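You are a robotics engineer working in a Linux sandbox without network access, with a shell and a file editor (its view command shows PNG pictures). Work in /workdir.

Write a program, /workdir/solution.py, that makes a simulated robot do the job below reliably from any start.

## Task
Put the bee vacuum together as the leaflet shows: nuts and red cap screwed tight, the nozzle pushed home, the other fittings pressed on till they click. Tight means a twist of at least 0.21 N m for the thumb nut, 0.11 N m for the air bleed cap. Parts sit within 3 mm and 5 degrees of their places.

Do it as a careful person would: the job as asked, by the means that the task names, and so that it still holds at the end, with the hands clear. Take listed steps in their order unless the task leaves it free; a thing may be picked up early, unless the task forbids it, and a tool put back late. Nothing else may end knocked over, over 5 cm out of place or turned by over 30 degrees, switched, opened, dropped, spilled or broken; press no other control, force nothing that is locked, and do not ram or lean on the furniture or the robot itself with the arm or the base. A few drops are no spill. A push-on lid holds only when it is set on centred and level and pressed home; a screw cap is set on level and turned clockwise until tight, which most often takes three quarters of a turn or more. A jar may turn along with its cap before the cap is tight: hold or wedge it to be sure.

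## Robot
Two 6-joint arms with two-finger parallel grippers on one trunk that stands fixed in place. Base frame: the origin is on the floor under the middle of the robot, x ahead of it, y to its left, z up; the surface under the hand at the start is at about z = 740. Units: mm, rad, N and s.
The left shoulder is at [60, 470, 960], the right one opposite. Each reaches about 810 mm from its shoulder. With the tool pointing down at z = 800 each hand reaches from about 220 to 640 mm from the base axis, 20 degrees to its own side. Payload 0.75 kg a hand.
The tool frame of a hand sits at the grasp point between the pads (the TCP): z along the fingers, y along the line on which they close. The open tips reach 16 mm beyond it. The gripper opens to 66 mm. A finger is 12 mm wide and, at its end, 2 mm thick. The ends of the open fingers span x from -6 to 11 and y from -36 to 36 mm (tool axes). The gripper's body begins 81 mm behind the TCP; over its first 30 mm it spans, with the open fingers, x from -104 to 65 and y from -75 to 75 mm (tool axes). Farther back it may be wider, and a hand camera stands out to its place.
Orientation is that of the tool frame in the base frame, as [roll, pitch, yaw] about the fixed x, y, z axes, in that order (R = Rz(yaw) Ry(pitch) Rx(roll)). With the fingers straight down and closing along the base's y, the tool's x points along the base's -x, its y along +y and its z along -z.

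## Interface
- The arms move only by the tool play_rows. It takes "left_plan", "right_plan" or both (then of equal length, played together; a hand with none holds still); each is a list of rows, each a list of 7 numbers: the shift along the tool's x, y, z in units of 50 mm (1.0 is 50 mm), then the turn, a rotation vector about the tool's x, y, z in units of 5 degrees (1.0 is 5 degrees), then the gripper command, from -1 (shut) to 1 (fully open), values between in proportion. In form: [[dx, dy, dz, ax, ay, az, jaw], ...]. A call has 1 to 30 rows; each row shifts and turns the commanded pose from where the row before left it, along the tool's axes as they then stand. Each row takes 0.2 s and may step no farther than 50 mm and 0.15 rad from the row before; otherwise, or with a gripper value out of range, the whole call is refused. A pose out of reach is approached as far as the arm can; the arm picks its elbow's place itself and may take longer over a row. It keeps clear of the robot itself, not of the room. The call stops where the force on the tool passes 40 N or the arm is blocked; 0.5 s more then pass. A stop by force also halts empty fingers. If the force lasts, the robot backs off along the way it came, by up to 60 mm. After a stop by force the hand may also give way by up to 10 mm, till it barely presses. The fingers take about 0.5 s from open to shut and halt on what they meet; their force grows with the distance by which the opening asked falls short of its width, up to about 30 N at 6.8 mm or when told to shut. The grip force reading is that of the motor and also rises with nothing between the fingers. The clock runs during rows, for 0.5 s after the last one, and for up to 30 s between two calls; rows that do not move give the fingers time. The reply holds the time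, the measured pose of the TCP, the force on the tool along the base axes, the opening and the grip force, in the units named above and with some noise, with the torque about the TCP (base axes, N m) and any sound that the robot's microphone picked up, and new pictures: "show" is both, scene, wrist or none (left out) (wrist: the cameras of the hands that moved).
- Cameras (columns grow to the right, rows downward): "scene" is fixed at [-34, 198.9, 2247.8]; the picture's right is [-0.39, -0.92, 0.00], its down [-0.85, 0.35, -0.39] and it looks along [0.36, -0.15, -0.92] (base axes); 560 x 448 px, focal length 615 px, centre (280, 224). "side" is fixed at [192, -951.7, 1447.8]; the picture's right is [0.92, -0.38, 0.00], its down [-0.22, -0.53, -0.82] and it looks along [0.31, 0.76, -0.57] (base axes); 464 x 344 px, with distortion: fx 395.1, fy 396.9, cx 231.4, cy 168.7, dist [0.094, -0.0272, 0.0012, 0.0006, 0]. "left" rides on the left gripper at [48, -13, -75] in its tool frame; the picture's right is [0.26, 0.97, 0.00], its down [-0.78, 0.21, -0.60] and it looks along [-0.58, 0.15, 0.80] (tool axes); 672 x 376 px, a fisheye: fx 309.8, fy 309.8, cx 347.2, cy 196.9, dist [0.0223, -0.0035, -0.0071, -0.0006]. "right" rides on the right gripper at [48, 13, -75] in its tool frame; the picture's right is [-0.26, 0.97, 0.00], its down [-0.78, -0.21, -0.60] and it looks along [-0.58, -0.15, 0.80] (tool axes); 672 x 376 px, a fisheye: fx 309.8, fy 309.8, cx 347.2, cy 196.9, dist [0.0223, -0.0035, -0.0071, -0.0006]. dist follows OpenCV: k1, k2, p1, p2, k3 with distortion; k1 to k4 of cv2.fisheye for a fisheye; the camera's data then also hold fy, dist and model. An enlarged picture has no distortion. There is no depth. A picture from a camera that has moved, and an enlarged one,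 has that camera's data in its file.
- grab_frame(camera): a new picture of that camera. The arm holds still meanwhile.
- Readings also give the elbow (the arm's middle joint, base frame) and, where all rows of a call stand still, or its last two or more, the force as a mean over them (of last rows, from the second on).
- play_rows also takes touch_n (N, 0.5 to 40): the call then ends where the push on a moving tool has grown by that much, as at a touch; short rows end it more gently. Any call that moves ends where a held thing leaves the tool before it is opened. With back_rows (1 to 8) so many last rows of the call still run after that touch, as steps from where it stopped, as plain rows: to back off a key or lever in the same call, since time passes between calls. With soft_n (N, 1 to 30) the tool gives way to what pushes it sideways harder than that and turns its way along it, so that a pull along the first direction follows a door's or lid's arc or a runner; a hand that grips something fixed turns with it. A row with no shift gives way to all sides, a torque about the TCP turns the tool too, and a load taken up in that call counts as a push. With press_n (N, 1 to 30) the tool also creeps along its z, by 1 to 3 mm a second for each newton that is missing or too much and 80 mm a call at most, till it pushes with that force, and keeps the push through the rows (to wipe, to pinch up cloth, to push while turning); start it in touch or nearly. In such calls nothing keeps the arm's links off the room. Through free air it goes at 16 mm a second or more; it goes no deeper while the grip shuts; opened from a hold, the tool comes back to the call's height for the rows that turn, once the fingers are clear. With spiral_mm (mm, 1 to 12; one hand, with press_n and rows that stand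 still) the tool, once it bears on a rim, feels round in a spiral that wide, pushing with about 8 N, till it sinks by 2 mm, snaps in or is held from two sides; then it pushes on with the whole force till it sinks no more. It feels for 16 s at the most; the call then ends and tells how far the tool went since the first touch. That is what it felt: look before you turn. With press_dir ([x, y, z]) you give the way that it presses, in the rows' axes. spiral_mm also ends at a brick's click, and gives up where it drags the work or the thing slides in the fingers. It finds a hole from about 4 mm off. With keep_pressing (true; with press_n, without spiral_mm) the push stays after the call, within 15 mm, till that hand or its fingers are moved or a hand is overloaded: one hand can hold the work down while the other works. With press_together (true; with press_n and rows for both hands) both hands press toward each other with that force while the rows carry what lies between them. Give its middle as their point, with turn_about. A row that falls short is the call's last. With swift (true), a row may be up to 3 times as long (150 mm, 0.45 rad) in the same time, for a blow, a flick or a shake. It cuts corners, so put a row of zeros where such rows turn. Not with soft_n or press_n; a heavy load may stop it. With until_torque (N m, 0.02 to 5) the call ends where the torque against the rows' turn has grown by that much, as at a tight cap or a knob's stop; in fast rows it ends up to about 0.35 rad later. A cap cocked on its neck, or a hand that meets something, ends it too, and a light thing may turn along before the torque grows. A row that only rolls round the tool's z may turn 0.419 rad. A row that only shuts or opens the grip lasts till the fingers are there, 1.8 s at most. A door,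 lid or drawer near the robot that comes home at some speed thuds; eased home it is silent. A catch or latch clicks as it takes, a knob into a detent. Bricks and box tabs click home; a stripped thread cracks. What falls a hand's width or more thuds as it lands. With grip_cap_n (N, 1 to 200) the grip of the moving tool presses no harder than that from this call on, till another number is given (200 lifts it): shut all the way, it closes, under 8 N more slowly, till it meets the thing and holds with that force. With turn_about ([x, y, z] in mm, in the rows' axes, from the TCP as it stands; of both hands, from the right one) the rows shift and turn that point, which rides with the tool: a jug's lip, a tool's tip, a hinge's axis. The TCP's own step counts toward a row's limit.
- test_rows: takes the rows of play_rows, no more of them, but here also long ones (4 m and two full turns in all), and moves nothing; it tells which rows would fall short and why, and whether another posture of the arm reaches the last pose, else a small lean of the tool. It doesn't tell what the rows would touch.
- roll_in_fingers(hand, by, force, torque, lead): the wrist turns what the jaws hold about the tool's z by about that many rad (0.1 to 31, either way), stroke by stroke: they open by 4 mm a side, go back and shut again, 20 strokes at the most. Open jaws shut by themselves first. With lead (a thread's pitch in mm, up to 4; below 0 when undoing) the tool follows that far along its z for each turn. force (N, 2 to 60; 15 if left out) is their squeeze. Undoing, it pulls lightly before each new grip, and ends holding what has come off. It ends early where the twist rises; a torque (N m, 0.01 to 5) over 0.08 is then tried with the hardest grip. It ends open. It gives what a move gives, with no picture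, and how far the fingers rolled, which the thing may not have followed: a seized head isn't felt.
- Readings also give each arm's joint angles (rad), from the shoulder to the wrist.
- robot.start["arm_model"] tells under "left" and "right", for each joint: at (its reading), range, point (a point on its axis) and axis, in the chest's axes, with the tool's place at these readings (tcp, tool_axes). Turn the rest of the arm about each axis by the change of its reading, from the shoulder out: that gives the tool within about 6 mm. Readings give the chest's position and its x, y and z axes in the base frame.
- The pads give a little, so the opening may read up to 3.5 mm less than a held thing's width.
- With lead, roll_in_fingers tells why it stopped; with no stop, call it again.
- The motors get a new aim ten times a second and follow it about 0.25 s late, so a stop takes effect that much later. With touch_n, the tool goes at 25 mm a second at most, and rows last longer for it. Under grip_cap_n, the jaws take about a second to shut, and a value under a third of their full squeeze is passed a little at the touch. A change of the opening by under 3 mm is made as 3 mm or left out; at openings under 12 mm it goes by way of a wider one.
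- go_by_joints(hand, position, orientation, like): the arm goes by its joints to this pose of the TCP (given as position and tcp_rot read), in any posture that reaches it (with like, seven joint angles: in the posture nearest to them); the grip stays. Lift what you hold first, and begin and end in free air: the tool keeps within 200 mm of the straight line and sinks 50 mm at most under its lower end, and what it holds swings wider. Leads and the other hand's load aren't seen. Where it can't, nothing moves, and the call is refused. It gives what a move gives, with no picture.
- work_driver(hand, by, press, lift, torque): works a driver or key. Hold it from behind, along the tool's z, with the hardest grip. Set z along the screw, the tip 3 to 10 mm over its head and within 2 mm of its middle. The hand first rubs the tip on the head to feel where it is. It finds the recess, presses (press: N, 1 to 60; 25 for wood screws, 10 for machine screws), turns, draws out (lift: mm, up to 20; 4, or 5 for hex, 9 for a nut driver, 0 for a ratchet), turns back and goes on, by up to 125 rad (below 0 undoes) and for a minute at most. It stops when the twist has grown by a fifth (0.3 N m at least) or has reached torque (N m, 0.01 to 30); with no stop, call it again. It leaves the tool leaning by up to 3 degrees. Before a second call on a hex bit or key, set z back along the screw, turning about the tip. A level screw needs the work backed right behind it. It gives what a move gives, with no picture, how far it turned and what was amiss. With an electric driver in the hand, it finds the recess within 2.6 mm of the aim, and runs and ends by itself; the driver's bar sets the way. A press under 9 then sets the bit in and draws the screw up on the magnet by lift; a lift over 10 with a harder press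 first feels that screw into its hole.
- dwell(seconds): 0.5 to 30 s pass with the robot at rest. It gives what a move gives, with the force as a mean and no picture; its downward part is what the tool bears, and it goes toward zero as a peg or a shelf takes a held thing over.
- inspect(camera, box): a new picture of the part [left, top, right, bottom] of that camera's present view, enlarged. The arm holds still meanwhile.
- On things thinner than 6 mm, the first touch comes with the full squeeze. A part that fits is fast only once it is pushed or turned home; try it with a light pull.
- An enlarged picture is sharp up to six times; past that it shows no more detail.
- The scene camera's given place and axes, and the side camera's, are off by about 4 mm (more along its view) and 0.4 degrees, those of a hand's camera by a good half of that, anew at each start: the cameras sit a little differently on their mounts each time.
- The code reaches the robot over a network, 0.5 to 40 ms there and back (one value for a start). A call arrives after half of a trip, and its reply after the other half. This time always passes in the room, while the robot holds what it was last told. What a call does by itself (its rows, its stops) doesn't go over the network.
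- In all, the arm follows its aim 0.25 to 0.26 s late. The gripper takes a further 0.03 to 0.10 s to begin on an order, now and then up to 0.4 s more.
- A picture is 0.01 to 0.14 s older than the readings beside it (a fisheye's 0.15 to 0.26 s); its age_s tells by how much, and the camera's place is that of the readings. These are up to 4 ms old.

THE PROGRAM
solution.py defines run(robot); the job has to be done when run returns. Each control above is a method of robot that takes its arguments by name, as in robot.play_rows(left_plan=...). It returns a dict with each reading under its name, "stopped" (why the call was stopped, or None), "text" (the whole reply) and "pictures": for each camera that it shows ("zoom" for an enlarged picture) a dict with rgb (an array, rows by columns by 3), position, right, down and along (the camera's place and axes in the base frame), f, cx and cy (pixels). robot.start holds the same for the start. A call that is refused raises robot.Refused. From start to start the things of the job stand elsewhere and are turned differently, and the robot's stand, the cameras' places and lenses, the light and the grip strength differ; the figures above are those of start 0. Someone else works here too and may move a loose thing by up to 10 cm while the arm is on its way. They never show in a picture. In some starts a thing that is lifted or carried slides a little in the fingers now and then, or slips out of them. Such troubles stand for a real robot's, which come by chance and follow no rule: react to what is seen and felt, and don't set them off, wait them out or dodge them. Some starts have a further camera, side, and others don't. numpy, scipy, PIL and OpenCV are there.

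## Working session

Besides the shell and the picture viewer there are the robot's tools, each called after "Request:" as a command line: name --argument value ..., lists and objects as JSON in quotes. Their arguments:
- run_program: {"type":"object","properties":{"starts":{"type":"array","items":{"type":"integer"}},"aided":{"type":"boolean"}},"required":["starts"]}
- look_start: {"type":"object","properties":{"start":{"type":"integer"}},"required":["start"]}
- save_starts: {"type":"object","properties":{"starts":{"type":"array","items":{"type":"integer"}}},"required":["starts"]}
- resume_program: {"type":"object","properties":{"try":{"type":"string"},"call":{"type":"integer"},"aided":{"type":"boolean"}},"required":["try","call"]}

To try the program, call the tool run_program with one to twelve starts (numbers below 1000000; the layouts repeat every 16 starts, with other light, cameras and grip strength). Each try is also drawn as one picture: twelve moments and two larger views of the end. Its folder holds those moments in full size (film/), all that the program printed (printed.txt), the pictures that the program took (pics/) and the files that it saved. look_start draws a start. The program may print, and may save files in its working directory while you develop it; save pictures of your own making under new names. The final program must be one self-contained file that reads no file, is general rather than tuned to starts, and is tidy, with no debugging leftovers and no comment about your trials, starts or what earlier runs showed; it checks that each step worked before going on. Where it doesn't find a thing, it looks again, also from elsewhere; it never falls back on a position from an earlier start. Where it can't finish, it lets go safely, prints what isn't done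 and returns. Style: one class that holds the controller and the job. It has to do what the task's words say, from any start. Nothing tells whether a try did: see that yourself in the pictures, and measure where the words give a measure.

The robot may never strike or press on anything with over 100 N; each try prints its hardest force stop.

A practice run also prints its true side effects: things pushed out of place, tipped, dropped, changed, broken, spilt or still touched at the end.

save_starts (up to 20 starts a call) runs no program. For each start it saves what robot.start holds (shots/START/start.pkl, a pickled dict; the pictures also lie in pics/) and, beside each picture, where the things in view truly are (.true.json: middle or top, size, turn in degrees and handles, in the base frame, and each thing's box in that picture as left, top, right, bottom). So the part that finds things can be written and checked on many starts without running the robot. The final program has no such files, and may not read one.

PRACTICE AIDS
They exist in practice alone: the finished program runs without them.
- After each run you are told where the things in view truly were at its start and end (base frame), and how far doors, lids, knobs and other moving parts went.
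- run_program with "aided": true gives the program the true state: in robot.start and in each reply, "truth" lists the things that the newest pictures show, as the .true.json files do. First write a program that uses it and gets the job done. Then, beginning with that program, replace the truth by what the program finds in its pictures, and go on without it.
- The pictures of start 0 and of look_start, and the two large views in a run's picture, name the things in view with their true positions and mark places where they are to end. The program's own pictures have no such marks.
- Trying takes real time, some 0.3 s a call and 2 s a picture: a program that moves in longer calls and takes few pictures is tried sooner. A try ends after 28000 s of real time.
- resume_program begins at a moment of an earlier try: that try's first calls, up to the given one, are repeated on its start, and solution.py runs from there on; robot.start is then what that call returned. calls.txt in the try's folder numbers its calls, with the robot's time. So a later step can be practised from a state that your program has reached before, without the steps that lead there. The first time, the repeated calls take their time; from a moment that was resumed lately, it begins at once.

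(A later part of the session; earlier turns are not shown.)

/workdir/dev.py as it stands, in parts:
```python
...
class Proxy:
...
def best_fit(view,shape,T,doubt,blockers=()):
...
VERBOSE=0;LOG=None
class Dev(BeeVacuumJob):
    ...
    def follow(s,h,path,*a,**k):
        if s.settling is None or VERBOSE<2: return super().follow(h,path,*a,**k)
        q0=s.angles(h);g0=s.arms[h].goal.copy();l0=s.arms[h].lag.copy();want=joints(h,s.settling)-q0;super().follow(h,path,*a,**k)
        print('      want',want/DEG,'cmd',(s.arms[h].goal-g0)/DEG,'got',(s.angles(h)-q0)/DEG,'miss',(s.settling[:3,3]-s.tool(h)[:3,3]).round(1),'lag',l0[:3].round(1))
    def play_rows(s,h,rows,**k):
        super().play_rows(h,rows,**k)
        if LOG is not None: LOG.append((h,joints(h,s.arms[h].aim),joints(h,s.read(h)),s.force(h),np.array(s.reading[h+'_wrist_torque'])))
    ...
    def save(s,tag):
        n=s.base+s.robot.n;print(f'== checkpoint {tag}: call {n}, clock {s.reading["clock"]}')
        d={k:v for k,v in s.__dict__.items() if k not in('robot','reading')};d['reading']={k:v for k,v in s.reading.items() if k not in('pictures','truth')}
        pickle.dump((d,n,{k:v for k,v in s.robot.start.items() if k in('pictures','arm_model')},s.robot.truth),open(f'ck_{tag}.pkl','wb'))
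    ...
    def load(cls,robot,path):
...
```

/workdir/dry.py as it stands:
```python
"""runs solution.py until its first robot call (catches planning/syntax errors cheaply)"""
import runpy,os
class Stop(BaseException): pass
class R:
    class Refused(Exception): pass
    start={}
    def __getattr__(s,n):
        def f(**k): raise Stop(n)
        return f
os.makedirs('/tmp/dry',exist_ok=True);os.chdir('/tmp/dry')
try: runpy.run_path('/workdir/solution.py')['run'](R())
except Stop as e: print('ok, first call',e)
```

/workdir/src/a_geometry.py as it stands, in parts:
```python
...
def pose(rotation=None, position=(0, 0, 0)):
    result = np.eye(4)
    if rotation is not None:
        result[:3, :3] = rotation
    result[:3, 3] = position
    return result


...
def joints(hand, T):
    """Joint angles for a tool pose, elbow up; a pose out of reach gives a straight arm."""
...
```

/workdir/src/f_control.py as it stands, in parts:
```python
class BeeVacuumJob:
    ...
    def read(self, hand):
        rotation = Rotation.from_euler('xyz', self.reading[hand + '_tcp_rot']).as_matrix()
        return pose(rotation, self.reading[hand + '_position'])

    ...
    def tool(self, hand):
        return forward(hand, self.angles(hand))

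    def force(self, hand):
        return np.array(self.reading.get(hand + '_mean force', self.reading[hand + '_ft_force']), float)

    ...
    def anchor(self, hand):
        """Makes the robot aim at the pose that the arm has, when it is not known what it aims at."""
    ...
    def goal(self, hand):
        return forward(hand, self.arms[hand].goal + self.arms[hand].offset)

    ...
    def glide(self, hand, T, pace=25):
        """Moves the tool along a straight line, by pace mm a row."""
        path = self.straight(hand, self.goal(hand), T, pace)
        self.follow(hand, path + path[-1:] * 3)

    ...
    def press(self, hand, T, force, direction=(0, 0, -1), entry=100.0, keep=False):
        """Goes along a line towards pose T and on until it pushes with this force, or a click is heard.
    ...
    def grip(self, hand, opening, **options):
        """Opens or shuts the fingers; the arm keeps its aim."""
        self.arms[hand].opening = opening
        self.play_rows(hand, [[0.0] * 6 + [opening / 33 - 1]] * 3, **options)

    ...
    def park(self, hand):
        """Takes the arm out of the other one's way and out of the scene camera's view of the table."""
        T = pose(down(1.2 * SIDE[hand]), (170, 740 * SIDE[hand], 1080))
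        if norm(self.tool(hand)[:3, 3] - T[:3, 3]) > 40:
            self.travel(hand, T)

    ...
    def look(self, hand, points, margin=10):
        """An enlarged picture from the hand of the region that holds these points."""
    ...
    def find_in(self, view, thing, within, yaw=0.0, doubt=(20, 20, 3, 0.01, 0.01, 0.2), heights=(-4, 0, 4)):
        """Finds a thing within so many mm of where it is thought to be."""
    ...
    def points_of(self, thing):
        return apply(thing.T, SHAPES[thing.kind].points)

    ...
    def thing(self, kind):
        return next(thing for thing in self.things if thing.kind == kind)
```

View /workdir/v/m.png

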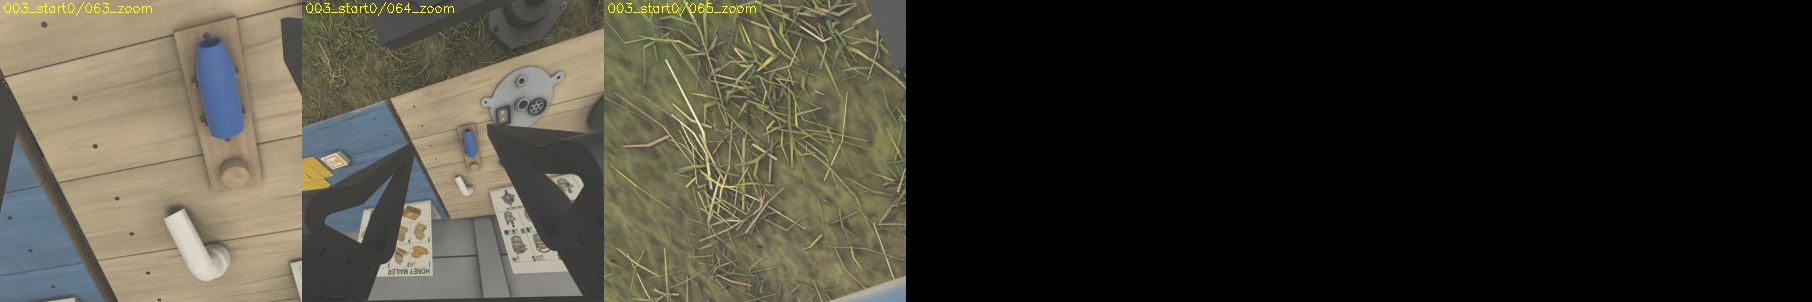

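View /workdir/v/a.png

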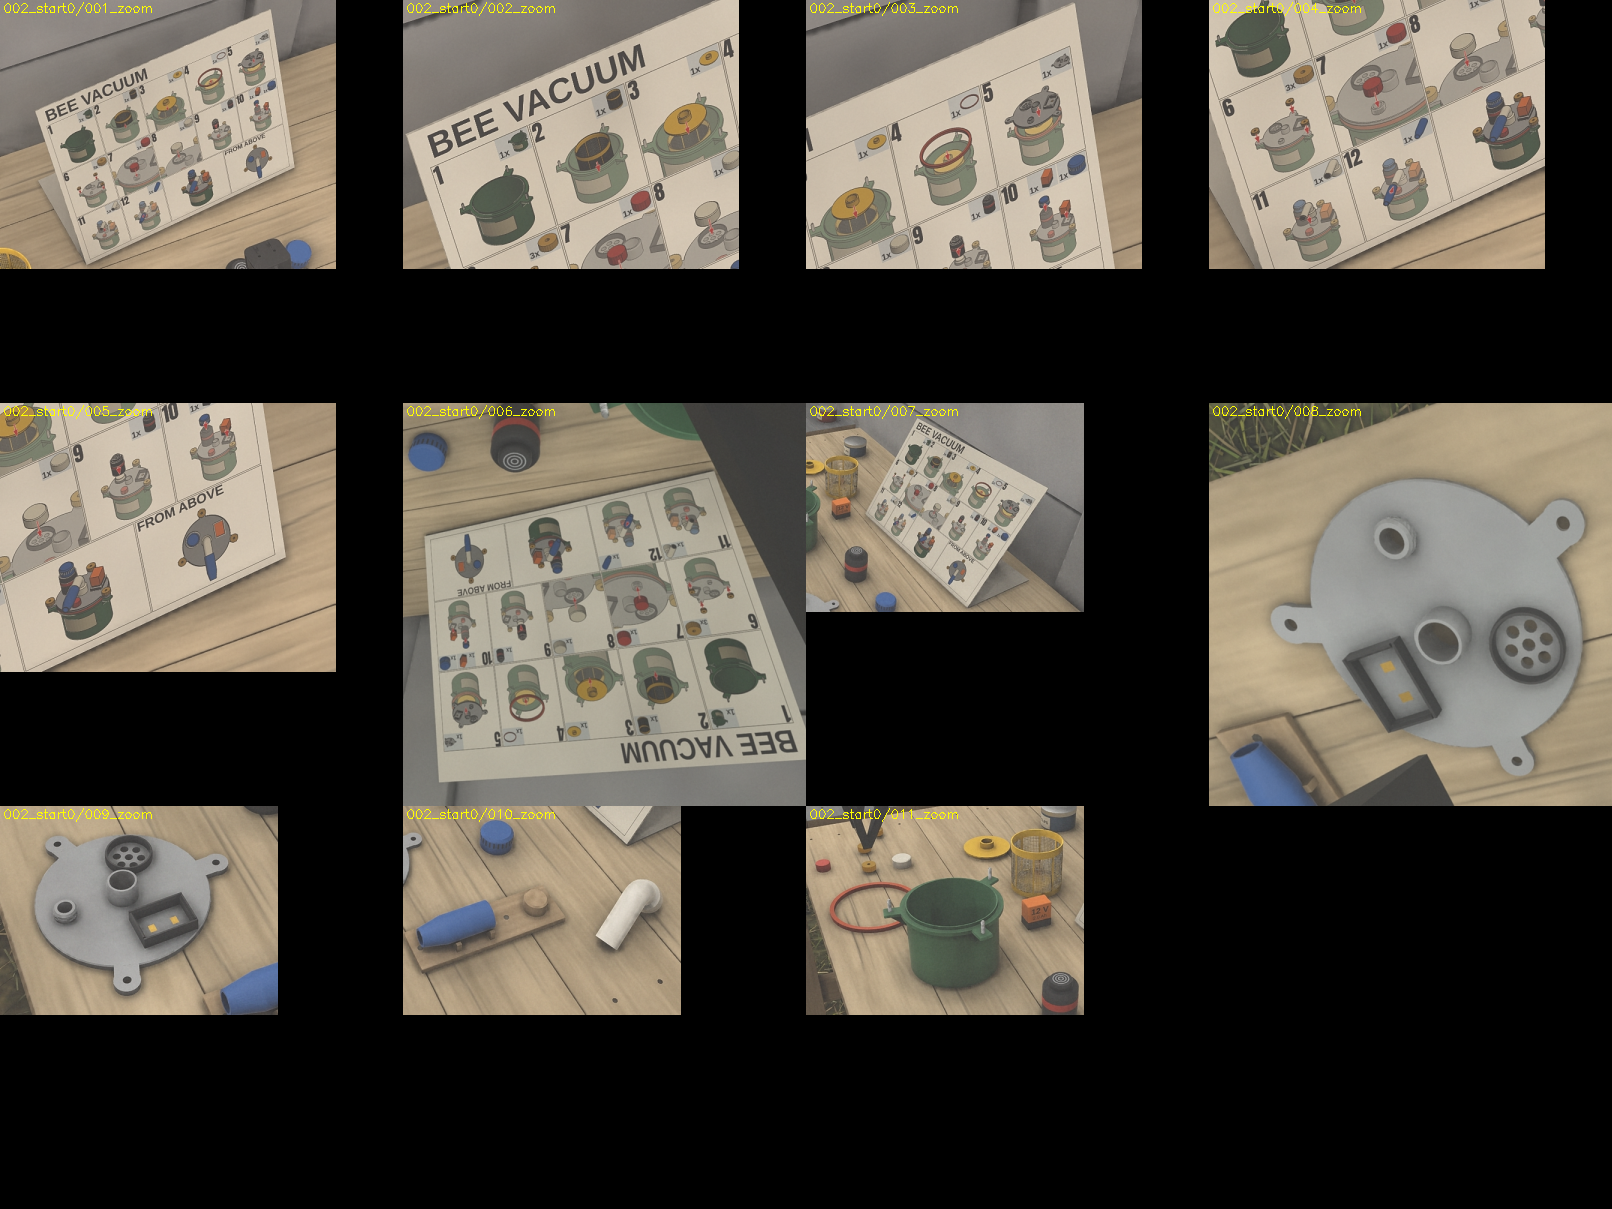

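```bash
cd /workdir; python - <<'EOF'
import cv2,numpy as np,json
a=cv2.imread('runs/002_start0/pics/005_zoom.png')[160:310,270:420];b=cv2.imread('runs/002_start0/pics/006_zoom.png')[200:350,35:185]
cv2.imwrite('v/a.png',np.hstack([cv2.resize(x,None,fx=6,fy=6,interpolation=cv2.INTER_CUBIC) for x in(a,b)]))
EOF
```

```text
(no output)
```

View /workdir/v/a.png

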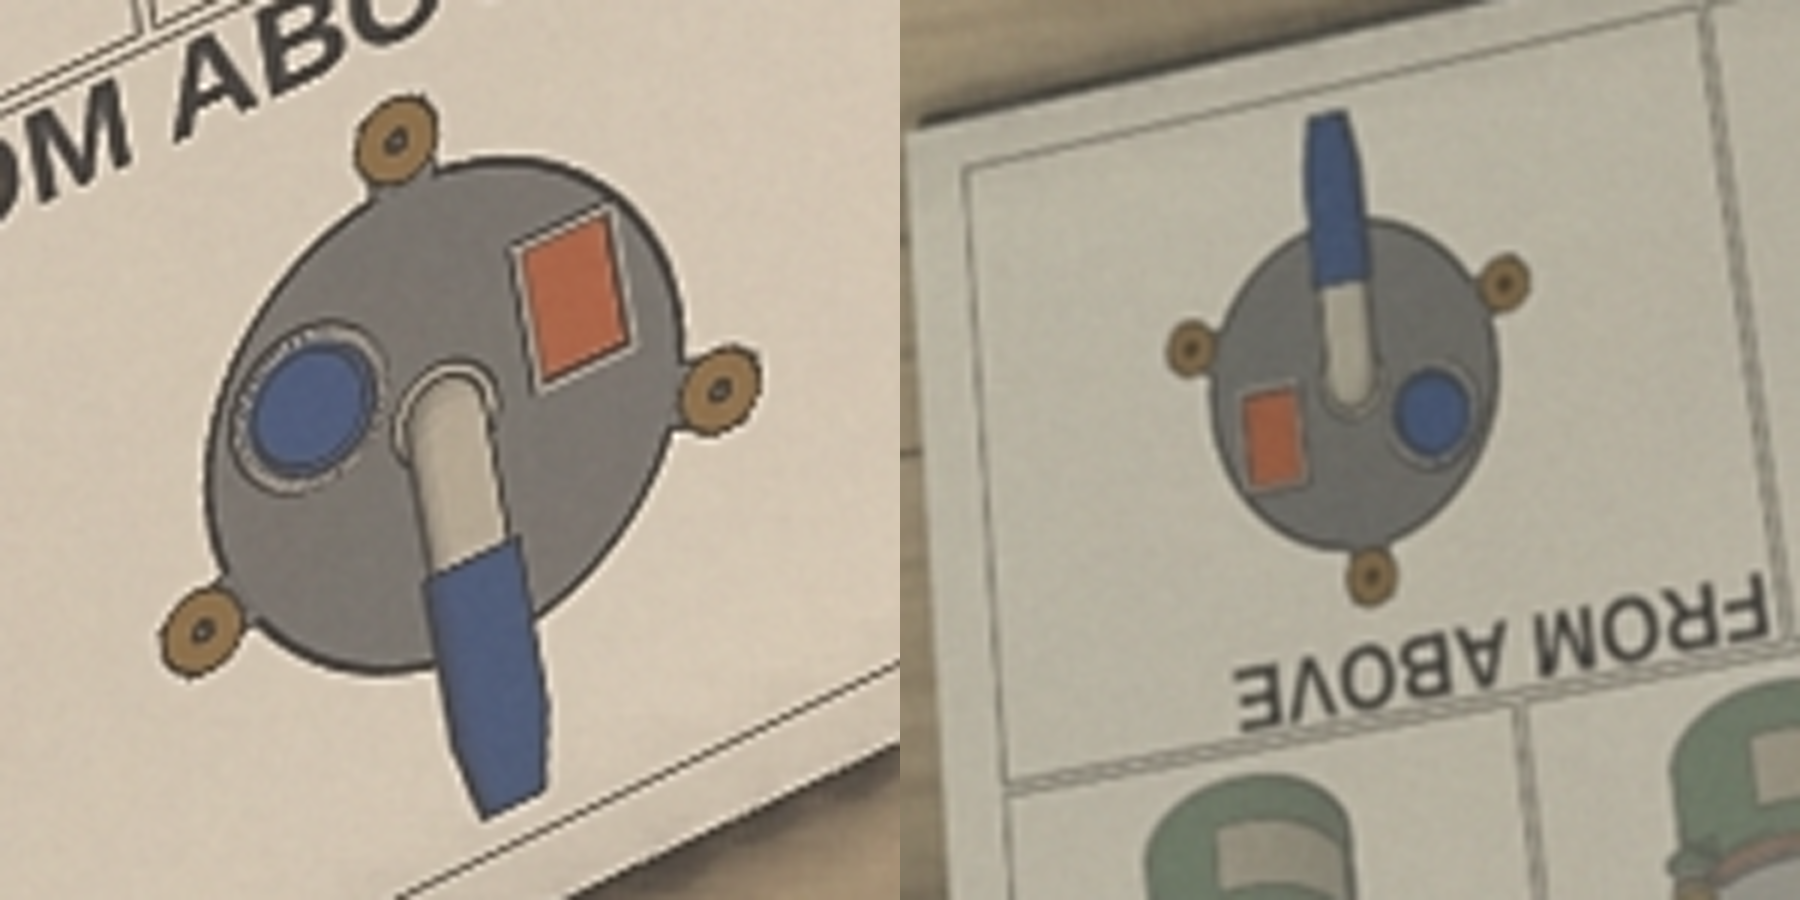

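```bash
cd /workdir; cat > solution.py <<'EOF'
exec(open('/workdir/dev.py').read())
def run(robot):
    global VERBOSE
    s=Dev.load(Proxy(robot),'/workdir/runs/053_start4/ck_brace.pkl');VERBOSE=0
    can=s.thing('can');el=s.thing('elbow');nz=s.thing('nozzle');h='left';A=el.seen[:3,:3]
    def truth():
        s.robot.grab_frame(camera='right');T=s.robot.truth;return [(T[k][0]['centre'],T[k][0]['yaw'],T[k][0]['tilt']) for k in('elbow','nozzle','can')]
    def see(tag):
        v=s.look('right',np.r_[s.points_of(nz),s.points_of(el)],4);a=s.find_in(v,el,3,.05,(2,2,2,.02,.02,.05));b=best_fit(v,SHAPES['nozzle'],nz.T,(3,3,3,.1,.1,.1),[v.fingers]);r=inv(a.T)@b.T
        print('  see',tag,a.share,b.share,r[:3,3],'axis',r[:3,2]/DEG)
    Tl=s.goal(h)@at(z=8);Tr=s.goal('right');see('before')
    n=A@np.array([0,-.17,-.98]);short=s.press(h,Tl,18,n,keep=True);print('short',short,truth())
    Tl=pose(None,-short*n+2*n)@Tl;Tl0=s.tool(h);Tr0=s.tool('right')
    def show(F): print(F,'R',A.T@(s.tool('right')-Tr0)[:3,3],(A.T@s.force('right')).round(1),'L',A.T@(s.tool(h)-Tl0)[:3,3],(A.T@s.force(h)).round(1),truth())
    for F in (4,8,12,15):
        s.follow(h,[joints(h,Tl)]*2,A@np.array([0,-3-.6*F,-20]))
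        s.follow('right',[joints('right',pose(None,A[:,1]*2)@Tr)]*3,F*A[:,1]);show(F)
    see('15')
    for F in (21,26,30):
        s.follow(h,[joints(h,Tl)]*2,A@np.array([0,-.62*F,-24]))
        d=s.tool('right')[:3,:3].T@A[:,1]
        s.play_rows('right',[[0,0,0,0,0,0,-1]]*15,press_n=F,press_dir=d.tolist(),keep_pressing=True);show(F)
    see('30')
    s.follow(h,[joints(h,Tl)]*2,A@np.array([0,-8,-24]))
    s.anchor('right');show(0);s.follow(h,[joints(h,Tl)]*2,A@np.array([0,-3,-20]))
    s.grip('right',46);print(truth());see('open');s.follow(h,[joints(h,Tl)]*2);s.glide(h,Tl@at(z=-60));s.glide('right',Tr@at(z=-50));see('clear');print(truth());s.save('pushed')
EOF
python dry.py
```

```text
ok, first call inspect
```

Request:
resume_program --try "053_start4" --call 1135 --aided true

```text
start 4: the program crashed; ended at 1710 s after 36 calls; force stops 0; side effects: bv nozzle is still touched; picture: runs/054_start4/film.png
truly, at the start (base frame, mm): vacuum can middle [392.0, -127.0, 808.0], turned -173.0 degrees; mesh catch cage middle [659.0, 71.0, 790.0], turned -175.0 degrees; seal ring middle [392.0, 157.0, 744.0], turned -83.0 degrees; vacuum top plate middle [388.0, -362.0, 753.0], turned -87.0 degrees; fan filter middle [411.0, 303.0, 749.0], turned 109.0 degrees; suction nozzle middle [450.0, -534.0, 765.0], turned -90.0 degrees; catch cage top middle [570.0, 236.0, 751.0], turned -72.0 degrees; thumb nut middle [527.0, 50.0, 748.0], turned 92.0 degrees; thumb nut middle [456.0, 396.0, 748.0], turned -51.0 degrees; thumb nut middle [268.0, 64.0, 748.0], turned -101.0 degrees; air bleed cap middle [554.0, 350.0, 748.0], turned -16.0 degrees; fan motor middle [684.0, -578.0, 777.0], turned 127.0 degrees; exhaust muffler middle [356.0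, -574.0, 753.0], turned -10.0 degrees; battery pack middle [583.0, -134.0, 765.0], turned -6.0 degrees; inlet elbow middle [524.0, -667.0, 761.0], turned 33.0 degrees
truly, at the end (base frame, mm): vacuum can middle [410.0, 86.0, 814.0], turned 33.0 degrees; seal ring middle [419.0, 80.0, 865.0], turned 109.0 degrees; vacuum top plate middle [412.0, 93.0, 881.0], turned 33.0 degrees; suction nozzle middle [467.0, 3.0, 934.0], turned 27.0 degrees; thumb nut middle [365.0, 163.0, 877.0], turned -177.0 degrees; thumb nut middle [360.0, 3.0, 891.0], turned -67.0 degrees; thumb nut middle [514.0, 103.0, 879.0], turned 168.0 degrees; air bleed cap middle [450.0, 34.0, 887.0], turned 127.0 degrees; fan motor middle [370.0, 81.0, 914.0], turned -148.0 degrees; exhaust muffler middle [371.0, 84.0, 954.0], turned -72.0 degrees; battery pack middle [449.0, 127.0, 896.0], turned -148.0 degrees; inlet elbow middle [434.0, 60.0, 911.0], turned 31.0 degrees
0], 18.0, 0), ([429.0, -21.0, 923.0], 17.0, 92), ([395.0, 81.0, 808.0], 20.0, 0)]
4 R [ 0.74  0.2  -0.21] [-7.  -9.8 -0.2] L [ 0.14  0.15 -0.15] [ 1.7  5.3 23.2] [([409.0, 43.0, 903.0], 18.0, 0), ([429.0, -21.0, 923.0], 17.0, 92), ([395.0, 81.0, 808.0], 20.0, 0)]
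8 R [ 1.16  0.26 -0.54] [ -2.9 -12.5   1. ] L [ 0.17  0.24 -0.14] [-1.1 11.5 22.9] [([409.0, 43.0, 903.0], 18.0, 0), ([430.0, -21.0, 923.0], 17.0, 91), ([395.0, 81.0, 808.0], 20.0, 0)]
12 R [ 1.7   0.27 -0.43] [ -3.9 -15.9   3. ] L [ 0.28  0.2  -0.12] [ 0.4 14.4 25.5] [([409.0, 43.0, 903.0], 18.0, 0), ([430.0, -21.0, 923.0], 17.0, 91), ([395.0, 81.0, 808.0], 20.0, 0)]
15 R [ 1.9   0.32 -0.45] [ -6.2 -19.5   0.3] L [ 0.19  0.11 -0.07] [-2.5 17.7 23.5] [([409.0, 43.0, 903.0], 18.0, 0), ([430.0, -21.0, 923.0], 18.0, 91), ([395.0, 81.0, 808.0], 20.0, 0)]
  see 15 0.5851063829787234 0.6036036036036037 [  2.28 -53.95  48.33] axis [ -1.06 -56.84  -7.12]
21 R [2.99 0.62 0.09] [-12.2 -24.7   0.6] L [ 0.54  0.2  -0.14] [-0.7 19.1 28.3] [([409.0, 43.0, 903.0], 18.0, 0), ([431.0, -20.0, 923.0], 18.0, 91), ([395.0, 81.0, 808.0], 20.0, 0)]
  [30 play_rows] stops so far: 1 | stopped in row 5 (right hand): the arm was blocked; the commanded pose is now the measured one
26 R [ 2.7   0.97 -0.05] [-14.1 -26.8   1.3] L [ 0.22 -0.34  0.32] [-0.5 21.4 28.1] [([409.0, 43.0, 903.0], 18.0, 0), ([431.0, -20.0, 923.0], 19.0, 91), ([395.0, 81.0, 808.0], 21.0, 0)]
  [32 play_rows] stops so far: 1
  [33 play_rows] stops so far: 1
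30 R [38.14 10.96  6.56] [-11.4 -16.6   5.5] L [18.4   5.98  4.2 ] [2.1 4.2 5.3] [([431.0, 55.0, 908.0], 30.0, 4), ([463.0, -2.0, 929.0], 26.0, 92), ([408.0, 84.0, 812.0], 32.0, 3)]
  see 30 0.0 0.2777777777777778 [  0.92 -53.16  53.48] axis [  2.1  -57.11  -4.09]
  [36 play_rows] stops so far: 2 | stopped in row 2 (right hand): the arm was blocked; the commanded pose is now the measured one
Traceback (most recent call last):
  File "solution.py", line 24, in run
    s.follow(h,[joints(h,Tl)]*2,A@np.array([0,-8,-24]))
    ~~~~~~~~^^^^^^^^^^^^^^^^^^^^^^^^^^^^^^^^^^^^^^^^^^^
  File "<string>", line 93, in follow
  File "/workdir/job.py", line 739, in follow
RuntimeError: the left arm was stopped: stopped in row 2 (right hand): the arm was blocked; the commanded pose is now the measured one
```

```bash
cd /workdir; cut -c1-300 runs/054_start4/printed.txt | head -14
```

```text
  see before 0.6018518518518519 0.3783783783783784 [  2.74 -51.08  46.24] axis [ -0.19 -57.1   -4.78]
short -4.38111557484146 [([409.0, 43.0, 903.0], 18.0, 0), ([429.0, -21.0, 923.0], 17.0, 92), ([395.0, 81.0, 808.0], 20.0, 0)]
4 R [ 0.74  0.2  -0.21] [-7.  -9.8 -0.2] L [ 0.14  0.15 -0.15] [ 1.7  5.3 23.2] [([409.0, 43.0, 903.0], 18.0, 0), ([429.0, -21.0, 923.0], 17.0, 92), ([395.0, 81.0, 808.0], 20.0, 0)]
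8 R [ 1.16  0.26 -0.54] [ -2.9 -12.5   1. ] L [ 0.17  0.24 -0.14] [-1.1 11.5 22.9] [([409.0, 43.0, 903.0], 18.0, 0), ([430.0, -21.0, 923.0], 17.0, 91), ([395.0, 81.0, 808.0], 20.0, 0)]
12 R [ 1.7   0.27 -0.43] [ -3.9 -15.9   3. ] L [ 0.28  0.2  -0.12] [ 0.4 14.4 25.5] [([409.0, 43.0, 903.0], 18.0, 0), ([430.0, -21.0, 923.0], 17.0, 91), ([395.0, 81.0, 808.0], 20.0, 0)]
15 R [ 1.9   0.32 -0.45] [ -6.2 -19.5   0.3] L [ 0.19  0.11 -0.07] [-2.5 17.7 23.5] [([409.0, 43.0, 903.0], 18.0, 0), ([430.0, -21.0, 923.0], 18.0, 91), ([395.0, 81.0, 808.0], 20.0, 0)]
  see 15 0.5851063829787234 0.6036036036036037 [  2.28 -53.95  48.33] axis [ -1.06 -56.84  -7.12]
21 R [2.99 0.62 0.09] [-12.2 -24.7   0.6] L [ 0.54  0.2  -0.14] [-0.7 19.1 28.3] [([409.0, 43.0, 903.0], 18.0, 0), ([431.0, -20.0, 923.0], 18.0, 91), ([395.0, 81.0, 808.0], 20.0, 0)]
  [30 play_rows] stops so far: 1 | stopped in row 5 (right hand): the arm was blocked; the commanded pose is now the measured one
26 R [ 2.7   0.97 -0.05] [-14.1 -26.8   1.3] L [ 0.22 -0.34  0.32] [-0.5 21.4 28.1] [([409.0, 43.0, 903.0], 18.0, 0), ([431.0, -20.0, 923.0], 19.0, 91), ([395.0, 81.0, 808.0], 21.0, 0)]
  [32 play_rows] stops so far: 1
  [33 play_rows] stops so far: 1
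30 R [38.14 10.96  6.56] [-11.4 -16.6   5.5] L [18.4   5.98  4.2 ] [2.1 4.2 5.3] [([431.0, 55.0, 908.0], 30.0, 4), ([463.0, -2.0, 929.0], 26.0, 92), ([408.0, 84.0, 812.0], 32.0, 3)]
  see 30 0.0 0.2777777777777778 [  0.92 -53.16  53.48] axis [  2.1  -57.11  -4.09]
```

```bash
cd /workdir
for r in 036 037 038; do echo == $r; grep -n -i -A14 "take filter" runs/${r}_start4/printed.txt | head -3; grep -n "press d" runs/${r}_start4/printed.txt | head -14 | cut -c1-90; done; cat runs/038_start4/solution.py runs/039_start4/solution.py
```

```text
== 036
== 037
== 038
1: take filter left at [411.87 307.09] tilt 0 clock 1160.5
2-   width 37.4 grasp off [-0.45 -0.09 -1.37 -0.45 -0.81  0.3 ]
3-== checkpoint filter_over: call 767, clock 1192.0
4:     press d -11.8 push 0 felt 0.5 side [-0.1 -0.7] [1. 1.]
5:     press d -6.3 push 8 felt 4.5 side [-0.4  0.8] [ 3. -3.]
6:     press d -0.4 push 8 felt 1.7 side [-0.2  0.3] [ 4. -4.]
7:     press d 0.3 push 8 felt 14.9 side [-0.2  0.1] [0. 0.]
8:     press d 0.3 push 8 felt 15.6 side [-0.2  0. ] [1. 1.]
9:     press d 0.4 push 16 felt 18.6 side [-0.2  0.1] [ 3. -1.]
10:     press d 0.5 push 24 felt 27.1 side [-0.2  0.2] [ 2. -1.]
11:     press d 0.5 push 26 felt 26.1 side [-0.2  0.2] [ 1. -0.]
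12:     press d 0.5 push 28 felt 29.4 side [-0.3  0.3] [ 2. -2.]
20:     press d -14.8 push 0 felt 1.7 side [-1.  -0.7] [3. 5.]
21:     press d -10.9 push 0 felt 2.1 side [ 0.  -0.5] [0. 2.]
22:     press d -8.4 push 0 felt 2.5 side [-0.1 -0.6] [1. 1.]
23:     press d -6.1 push 0 felt 2.1 side [ 0.2 -0.6] [-0. -0.]
24:     press d -4.5 push 0 felt 3.3 side [ 0.3 -0.4] [-1. -1.]
exec(open('/workdir/dev.py').read())
def run(robot):
    global VERBOSE
    s=Dev.load(Proxy(robot),'/workdir/runs/035_start4/ck_cap.pkl');VERBOSE=0
    can=s.thing('can');s.glide('left',raised(s.goal('left'),30))
    s.robot.grab_frame(camera='scene');s.move_thing(can,upright(true_pose(s.robot.truth['can'][0]),740))
    for kind,entry in(('filter',9),('motor',20),('battery',13),('muffler',12)):
        th=s.thing(kind);seat=PARTS[kind].seat
        p=s.fetch(th,can.T@seat,entry+22,(0,12,24,34,44,56,68));h=p.hand;seat=inv(can.T)@p.end;a=s.arms[h]
        s.travel(h,raised(can.T@seat@a.grasp,entry+22));T=s.line_up(h,seat,entry+3);s.save(kind+'_over')
        VERBOSE=1;print('short',s.press(h,T,28,beyond=8));VERBOSE=0
        s.let_go(h,rise=60);s.measure(h,th);s.build_in(th,seat);s.rel(kind);s.save(kind)
exec(open('/workdir/dev.py').read())
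def run(robot):
    global VERBOSE
    s=Dev.load(Proxy(robot),'/workdir/runs/038_start4/ck_motor.pkl');VERBOSE=0
    can=s.thing('can');print(list(s.reading))
    t=s.reading['clock'];a=s.tool('right');s.anchor('right');print('anchor',s.reading['clock']-t,gap(a,s.tool('right')))
    for kind,entry in(('battery',13),('muffler',12)):
        th=s.thing(kind);seat=PARTS[kind].seat
        p=s.fetch(th,can.T@seat,entry+22,(0,12,24,34,44,56,68));h=p.hand;seat=inv(can.T)@p.end;a=s.arms[h]
        s.travel(h,raised(can.T@seat@a.grasp,entry+22));T=s.line_up(h,seat,entry+3);s.save(kind+'_over')
        VERBOSE=1;print('short',s.press(h,T,28,beyond=8));VERBOSE=0
        s.let_go(h,rise=60);s.measure(h,th);s.build_in(th,seat);s.rel(kind);s.save(kind)
```

```bash
cd /workdir; for r in 015 018 020 023 024 033 035 044 048; do echo "== $r"; tail -n +3 runs/${r}_start4/solution.py | cut -c1-260; done
```

```text
== 015
    global VERBOSE
    s=Dev.load(Proxy(robot),'/workdir/runs/009_start4/ck_cal.pkl');VERBOSE=0
    can=s.thing('can');s.move_can(at(380,-40,TABLE,-150*DEG));s.compare('can',fresh=True);s.save('moved');VERBOSE=1
    for kind,entry in(('cage',118),('cage top',10)):
        th=s.thing(kind);p=s.plan(th,[can.T@PARTS[kind].seat],entry+22);th.T=p.start
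        s.take(p.hand,th,p.grasp);print('width',s.width(p.hand),'grasp',gap(p.grasp,s.arms[p.hand].grasp))
        T=s.carry_to(p.hand,p.end,entry);s.snap(kind+'1')
        if entry>50: s.glide(p.hand,raised(T,15),12)
        print('short',s.press(p.hand,T,6 if kind=='cage' else 20,beyond=8));s.snap(kind+'2')
        s.let_go(p.hand,s.width(p.hand)+8,60);th.built=True;s.compare(kind,'can',fresh=True);s.save(kind)
== 018
    global VERBOSE
    s=Dev.load(Proxy(robot),'/workdir/runs/015_start4/ck_moved.pkl');VERBOSE=0;s.mark_table()
    can=s.thing('can')
    for kind,entry in(('cage',118),('cage top',6)):
        th=s.thing(kind);seat=PARTS[kind].seat
        if kind=='cage top': seat=upright(inv(can.T)@s.thing('cage').T)@at(z=94)
        p=s.fetch(th,can.T@seat,entry+22);h=p.hand;seat=inv(can.T)@p.end;VERBOSE=1
        s.travel(h,raised(p.end@s.arms[h].grasp,entry+22))
        T=s.line_up(h,seat,entry+3)
        if entry>50:
            s.glide(h,raised(T,22),12);T=s.line_up(h,seat,17)
        print('short',s.press(h,T,4 if kind=='cage' else 20,beyond=8));s.snap(kind+'2')
        s.let_go(h,s.width(h)+8,60);th.built=True;s.measure(h,th);s.rel(kind);s.save(kind)
== 020
    global VERBOSE
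    s=Dev.load(Proxy(robot),'/workdir/runs/018_start4/ck_cage top.pkl');VERBOSE=2
    can=s.thing('can')
    for kind,entry in(('ring',24),):
        th=s.thing(kind);seat=PARTS[kind].seat
        p=s.fetch(th,raised(can.T@seat,7),entry+22);h=p.hand;seat=inv(can.T)@raised(p.end,-7)
        s.travel(h,raised(p.end@s.arms[h].grasp,entry+12))
        T=s.line_up(h,seat,entry+3);T=s.line_up(h,seat,9);s.snap(kind+'1');print(s.angles(h));s.save('ringover')
        print('short',s.press(h,T,3,beyond=3));s.snap(kind+'2')
        s.let_go(h,s.width(h)+8,80);th.built=True;s.measure(h,th);s.rel(kind);s.snap(kind+'3');s.save(kind)
== 023
    global VERBOSE
    s=Dev.load(Proxy(robot),'/workdir/runs/020_start4/ck_ring.pkl');VERBOSE=0
    can=s.thing('can')
    nuts=sorted([t for t in s.things if t.kind=='nut'],key=lambda t:-t.T[1,3])
    for th,spot in((nuts[1],(290,300)),(nuts[2],(330,400))):
        p=s.plan(th,[at(*spot,TABLE)],20);th.T=p.start;s.take(p.hand,th,p.grasp);s.set_down(p.hand,p.end)
    s.compare('nut',fresh=True)
    s.move_can(at(385,70,TABLE,30*DEG));s.rel('ring','cage');s.compare('can');s.save('left');VERBOSE=1
    for kind,entry in(('plate',14),):
        th=s.thing(kind);seat=PARTS[kind].seat
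        p=s.fetch(th,can.T@seat,entry+22);h=p.hand;seat=inv(can.T)@p.end
        s.peek(h,raised(p.end@s.arms[h].grasp,entry+22));s.travel(h,raised(can.T@seat@s.arms[h].grasp,entry+10))
        T=s.line_up(h,seat,entry+3);print(s.angles(h));s.save('plateover');VERBOSE=0
        print('short',s.press(h,T,6,beyond=5))
        s.let_go(h,s.width(h)+8,80);s.measure(h,th);th.built=True;s.rel(kind,'ring');s.save(kind)
    can.T=upright(s.thing('plate').T@inv(PLATE_SEAT));VERBOSE=1
    th=nuts[0];seat=LUGS[1]@PARTS['nut'].seat;entry=8
    p=s.fetch(th,can.T@seat,entry+22,(0,));h=p.hand;seat=inv(can.T)@p.end
    s.travel(h,raised(p.end@s.arms[h].grasp,entry+22))
    T=s.line_up(h,seat,entry+3);s.snap('nut1',T[:3,3],50);print(s.angles(h));s.save('nutover')
    print('short',s.press(h,T,4,beyond=3));s.snap('nut2',T[:3,3],50);s.save('nuton')
    r=s.robot.roll_in_fingers(hand=h,by=6.0,force=15,torque=0.25,lead=1.0);s.reading=r;s.forget_aim(h)
    print(s.tool(h)[:3,3]-T[:3,3],s.angles(h),s.width(h));s.snap('nut3',T[:3,3],50);s.rel('nut');s.save('nut')
== 024
    global VERBOSE
    s=Dev.load(Proxy(robot),'/workdir/runs/023_start4/ck_left.pkl');VERBOSE=1
    can=s.thing('can')
    nuts=sorted([t for t in s.things if t.kind=='nut'],key=lambda t:-t.T[1,3])
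    for kind,entry in(('plate',14),):
        th=s.thing(kind);seat=PARTS[kind].seat
        p=s.fetch(th,can.T@seat,entry+22);h=p.hand;seat=inv(can.T)@p.end
        s.travel(h,raised(can.T@seat@s.arms[h].grasp,entry+10))
        T=s.line_up(h,seat,entry+3);print(s.angles(h));s.save('plateover')
        print('short',s.press(h,T,6,beyond=5))
        s.let_go(h,s.width(h)+8,80);s.measure(h,th);th.built=True;s.rel(kind,'ring');s.save(kind)
    can.T=upright(s.thing('plate').T@inv(PLATE_SEAT));VERBOSE=1
    th=nuts[0];seat=LUGS[1]@PARTS['nut'].seat;entry=8
    p=s.fetch(th,can.T@seat,entry+22,(0,));h=p.hand;seat=inv(can.T)@p.end
    s.travel(h,raised(p.end@s.arms[h].grasp,entry+22))
    T=s.line_up(h,seat,entry+3);s.snap('nut1',T[:3,3],50);print(s.angles(h));s.save('nutover')
    print('short',s.press(h,T,4,beyond=3));s.snap('nut2',T[:3,3],50);s.save('nuton')
    r=s.robot.roll_in_fingers(hand=h,by=6.0,force=15,torque=0.25,lead=1.0);s.reading=r;s.forget_aim(h)
    print(s.tool(h)[:3,3]-T[:3,3],s.angles(h),s.width(h));s.snap('nut3',T[:3,3],50);s.rel('nut');s.save('nut')
== 033
    global VERBOSE
    s=Dev.load(Proxy(robot),'/workdir/runs/032_start4/ck_n2.pkl');VERBOSE=0
    can=s.thing('can');h='left'
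    nuts=[t for t in s.things if t.kind=='nut']
    for i,th in enumerate(nuts):
        s.arms[h].opening=46
        T=s.wound_back(h,pose(down(),apply(th.T,(0,0,12)))@at(z=-10))
        s.travel(h,raised(T,25));s.look_at(h,th,12)
        s.glide(h,s.wound_back(h,pose(down(),apply(th.T,(0,0,14)))@at(z=-10)),10)
        s.tighten(h,th);s.rel('nut','plate','ring');s.glide(h,raised(s.tool(h),40));print(s.reading['clock'])
    s.save('tight')
    s.glide(h,raised(s.tool(h),-40));s.stroke(h,th)
    for k in range(16):
        s.roll(h,.15,.05);print('q5 %.2f'%s.angles(h)[5],s.twist(h),s.force(h))
    s.rel('nut');print(s.robot.truth['can'][0]['yaw'])
== 035
    global VERBOSE
    s=Dev.load(Proxy(robot),'/workdir/runs/033_start4/ck_tight.pkl');VERBOSE=0
    can=s.thing('can');th=s.thing('cap');seat=PARTS['cap'].seat
    s.robot.grab_frame(camera='scene');s.move_thing(can,upright(true_pose(s.robot.truth['can'][0]),740))
    p=s.fetch(th,can.T@seat,33,(0,));h=p.hand;seat=inv(can.T)@p.end
    print(s.start_thread(h,seat));s.rel('cap');print('clock',s.reading['clock'])
    s.tighten(h,th);s.rel('cap');s.glide(h,raised(s.tool(h),40));s.measure(h,th)
    s.save('cap')
    s.glide(h,raised(s.tool(h),-40));s.stroke(h,th)
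    for k in range(10):
        s.roll(h,.1,.05);print('q5 %.2f'%s.angles(h)[5],s.twist(h),s.force(h))
    s.rel('cap');print(s.robot.truth['can'][0]['yaw'])
== 044
    global VERBOSE
    s=Dev.load(Proxy(robot),'/workdir/runs/040_start4/ck_looked.pkl');VERBOSE=0
    can=s.thing('can');el=s.thing('elbow');nz=s.thing('nozzle');nz.T=pose(rot(y=-np.pi/2),(500,-531.5,764.3));s.add_board()
    h,seat=s.fetch(el,PARTS['elbow'].seat);s.held_truth(h,'lifted');a=s.arms[h];VERBOSE=1
    s.travel(h,can.T@seat@at(z=42)@a.grasp);place=s.line_up(h,s.deck(),seat,23);s.held_truth(h,'over');s.save('elbow_over')
    print('short',s.press(h,place@a.grasp,28,entry=20,keep=True));s.held_truth(h,'pressed');s.rel('elbow');s.snap('e',r=90);s.follow(h,[s.angles(h)]*2)
    s.let_go(h,70);r=s.measure(h,el);s.build_in(el,seat if r is None else r);print('yaw',yaw_of(el.seat)/DEG);s.rel('elbow');s.save('elbow')
== 048
    global VERBOSE
    s=Dev.load(Proxy(robot),'/workdir/runs/044_start4/ck_elbow.pkl');VERBOSE=0
    can=s.thing('can');el=s.thing('elbow');nz=s.thing('nozzle');s.build_in(el,PLATE_TOP@at(yaw=yaw_of(el.seat)))
    h,seat=s.fetch(nz,el.seat@NOZZLE_SEAT);s.held_truth(h,'lifted');a=s.arms[h];VERBOSE=1
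    s.travel(h,can.T@seat@at(z=47)@a.grasp);place=s.line_up(h,el,seat,28);s.held_truth(h,'over');s.rel('elbow');s.save('nozzle_over');s.snap('n0',r=110)
    print('short',s.press(h,place@a.grasp,10,-place[:3,2],25,keep=True));s.held_truth(h,'pressed');s.compare('can','elbow',fresh=True);s.snap('n1',r=110);s.follow(h,[s.angles(h)]*2)
    s.let_go(h,70);r=s.measure(h,nz);print(inv(el.seat@ELBOW_TUBE)@r);s.save('nozzle')
```

```bash
cd /workdir
cat > solution.py <<'EOF'
exec(open('/workdir/dev.py').read())
def run(robot):
    s=Dev(Proxy(robot))
    for h in HANDS: s.park(h)
    whole=s.robot.grab_frame(camera='scene');truth=whole['truth'];whole=whole['pictures']['scene'];tiles=[]
    for top in (0,149,298):
        for left in (0,186,372):
            p=s.robot.inspect(camera='scene',box=[left,top,left+188,top+150])['pictures']['zoom'];tiles.append(p)
    pickle.dump((whole,tiles,truth),open('surv.pkl','wb'))
EOF
python dry.py
```

```text
Traceback (most recent call last):
  File "/workdir/dry.py", line 11, in <module>
    try: runpy.run_path('/workdir/solution.py')['run'](R())
         ~~~~~~~~~~~~~~~~~~~~~~~~~~~~~~~~~~~~~~~~~~~~~^^^^^
  File "/workdir/solution.py", line 3, in run
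    s=Dev(Proxy(robot))
  File "/workdir/job.py", line 682, in __init__
  File "/workdir/job.py", line 690, in read
KeyError: 'left_tcp_rot'
```

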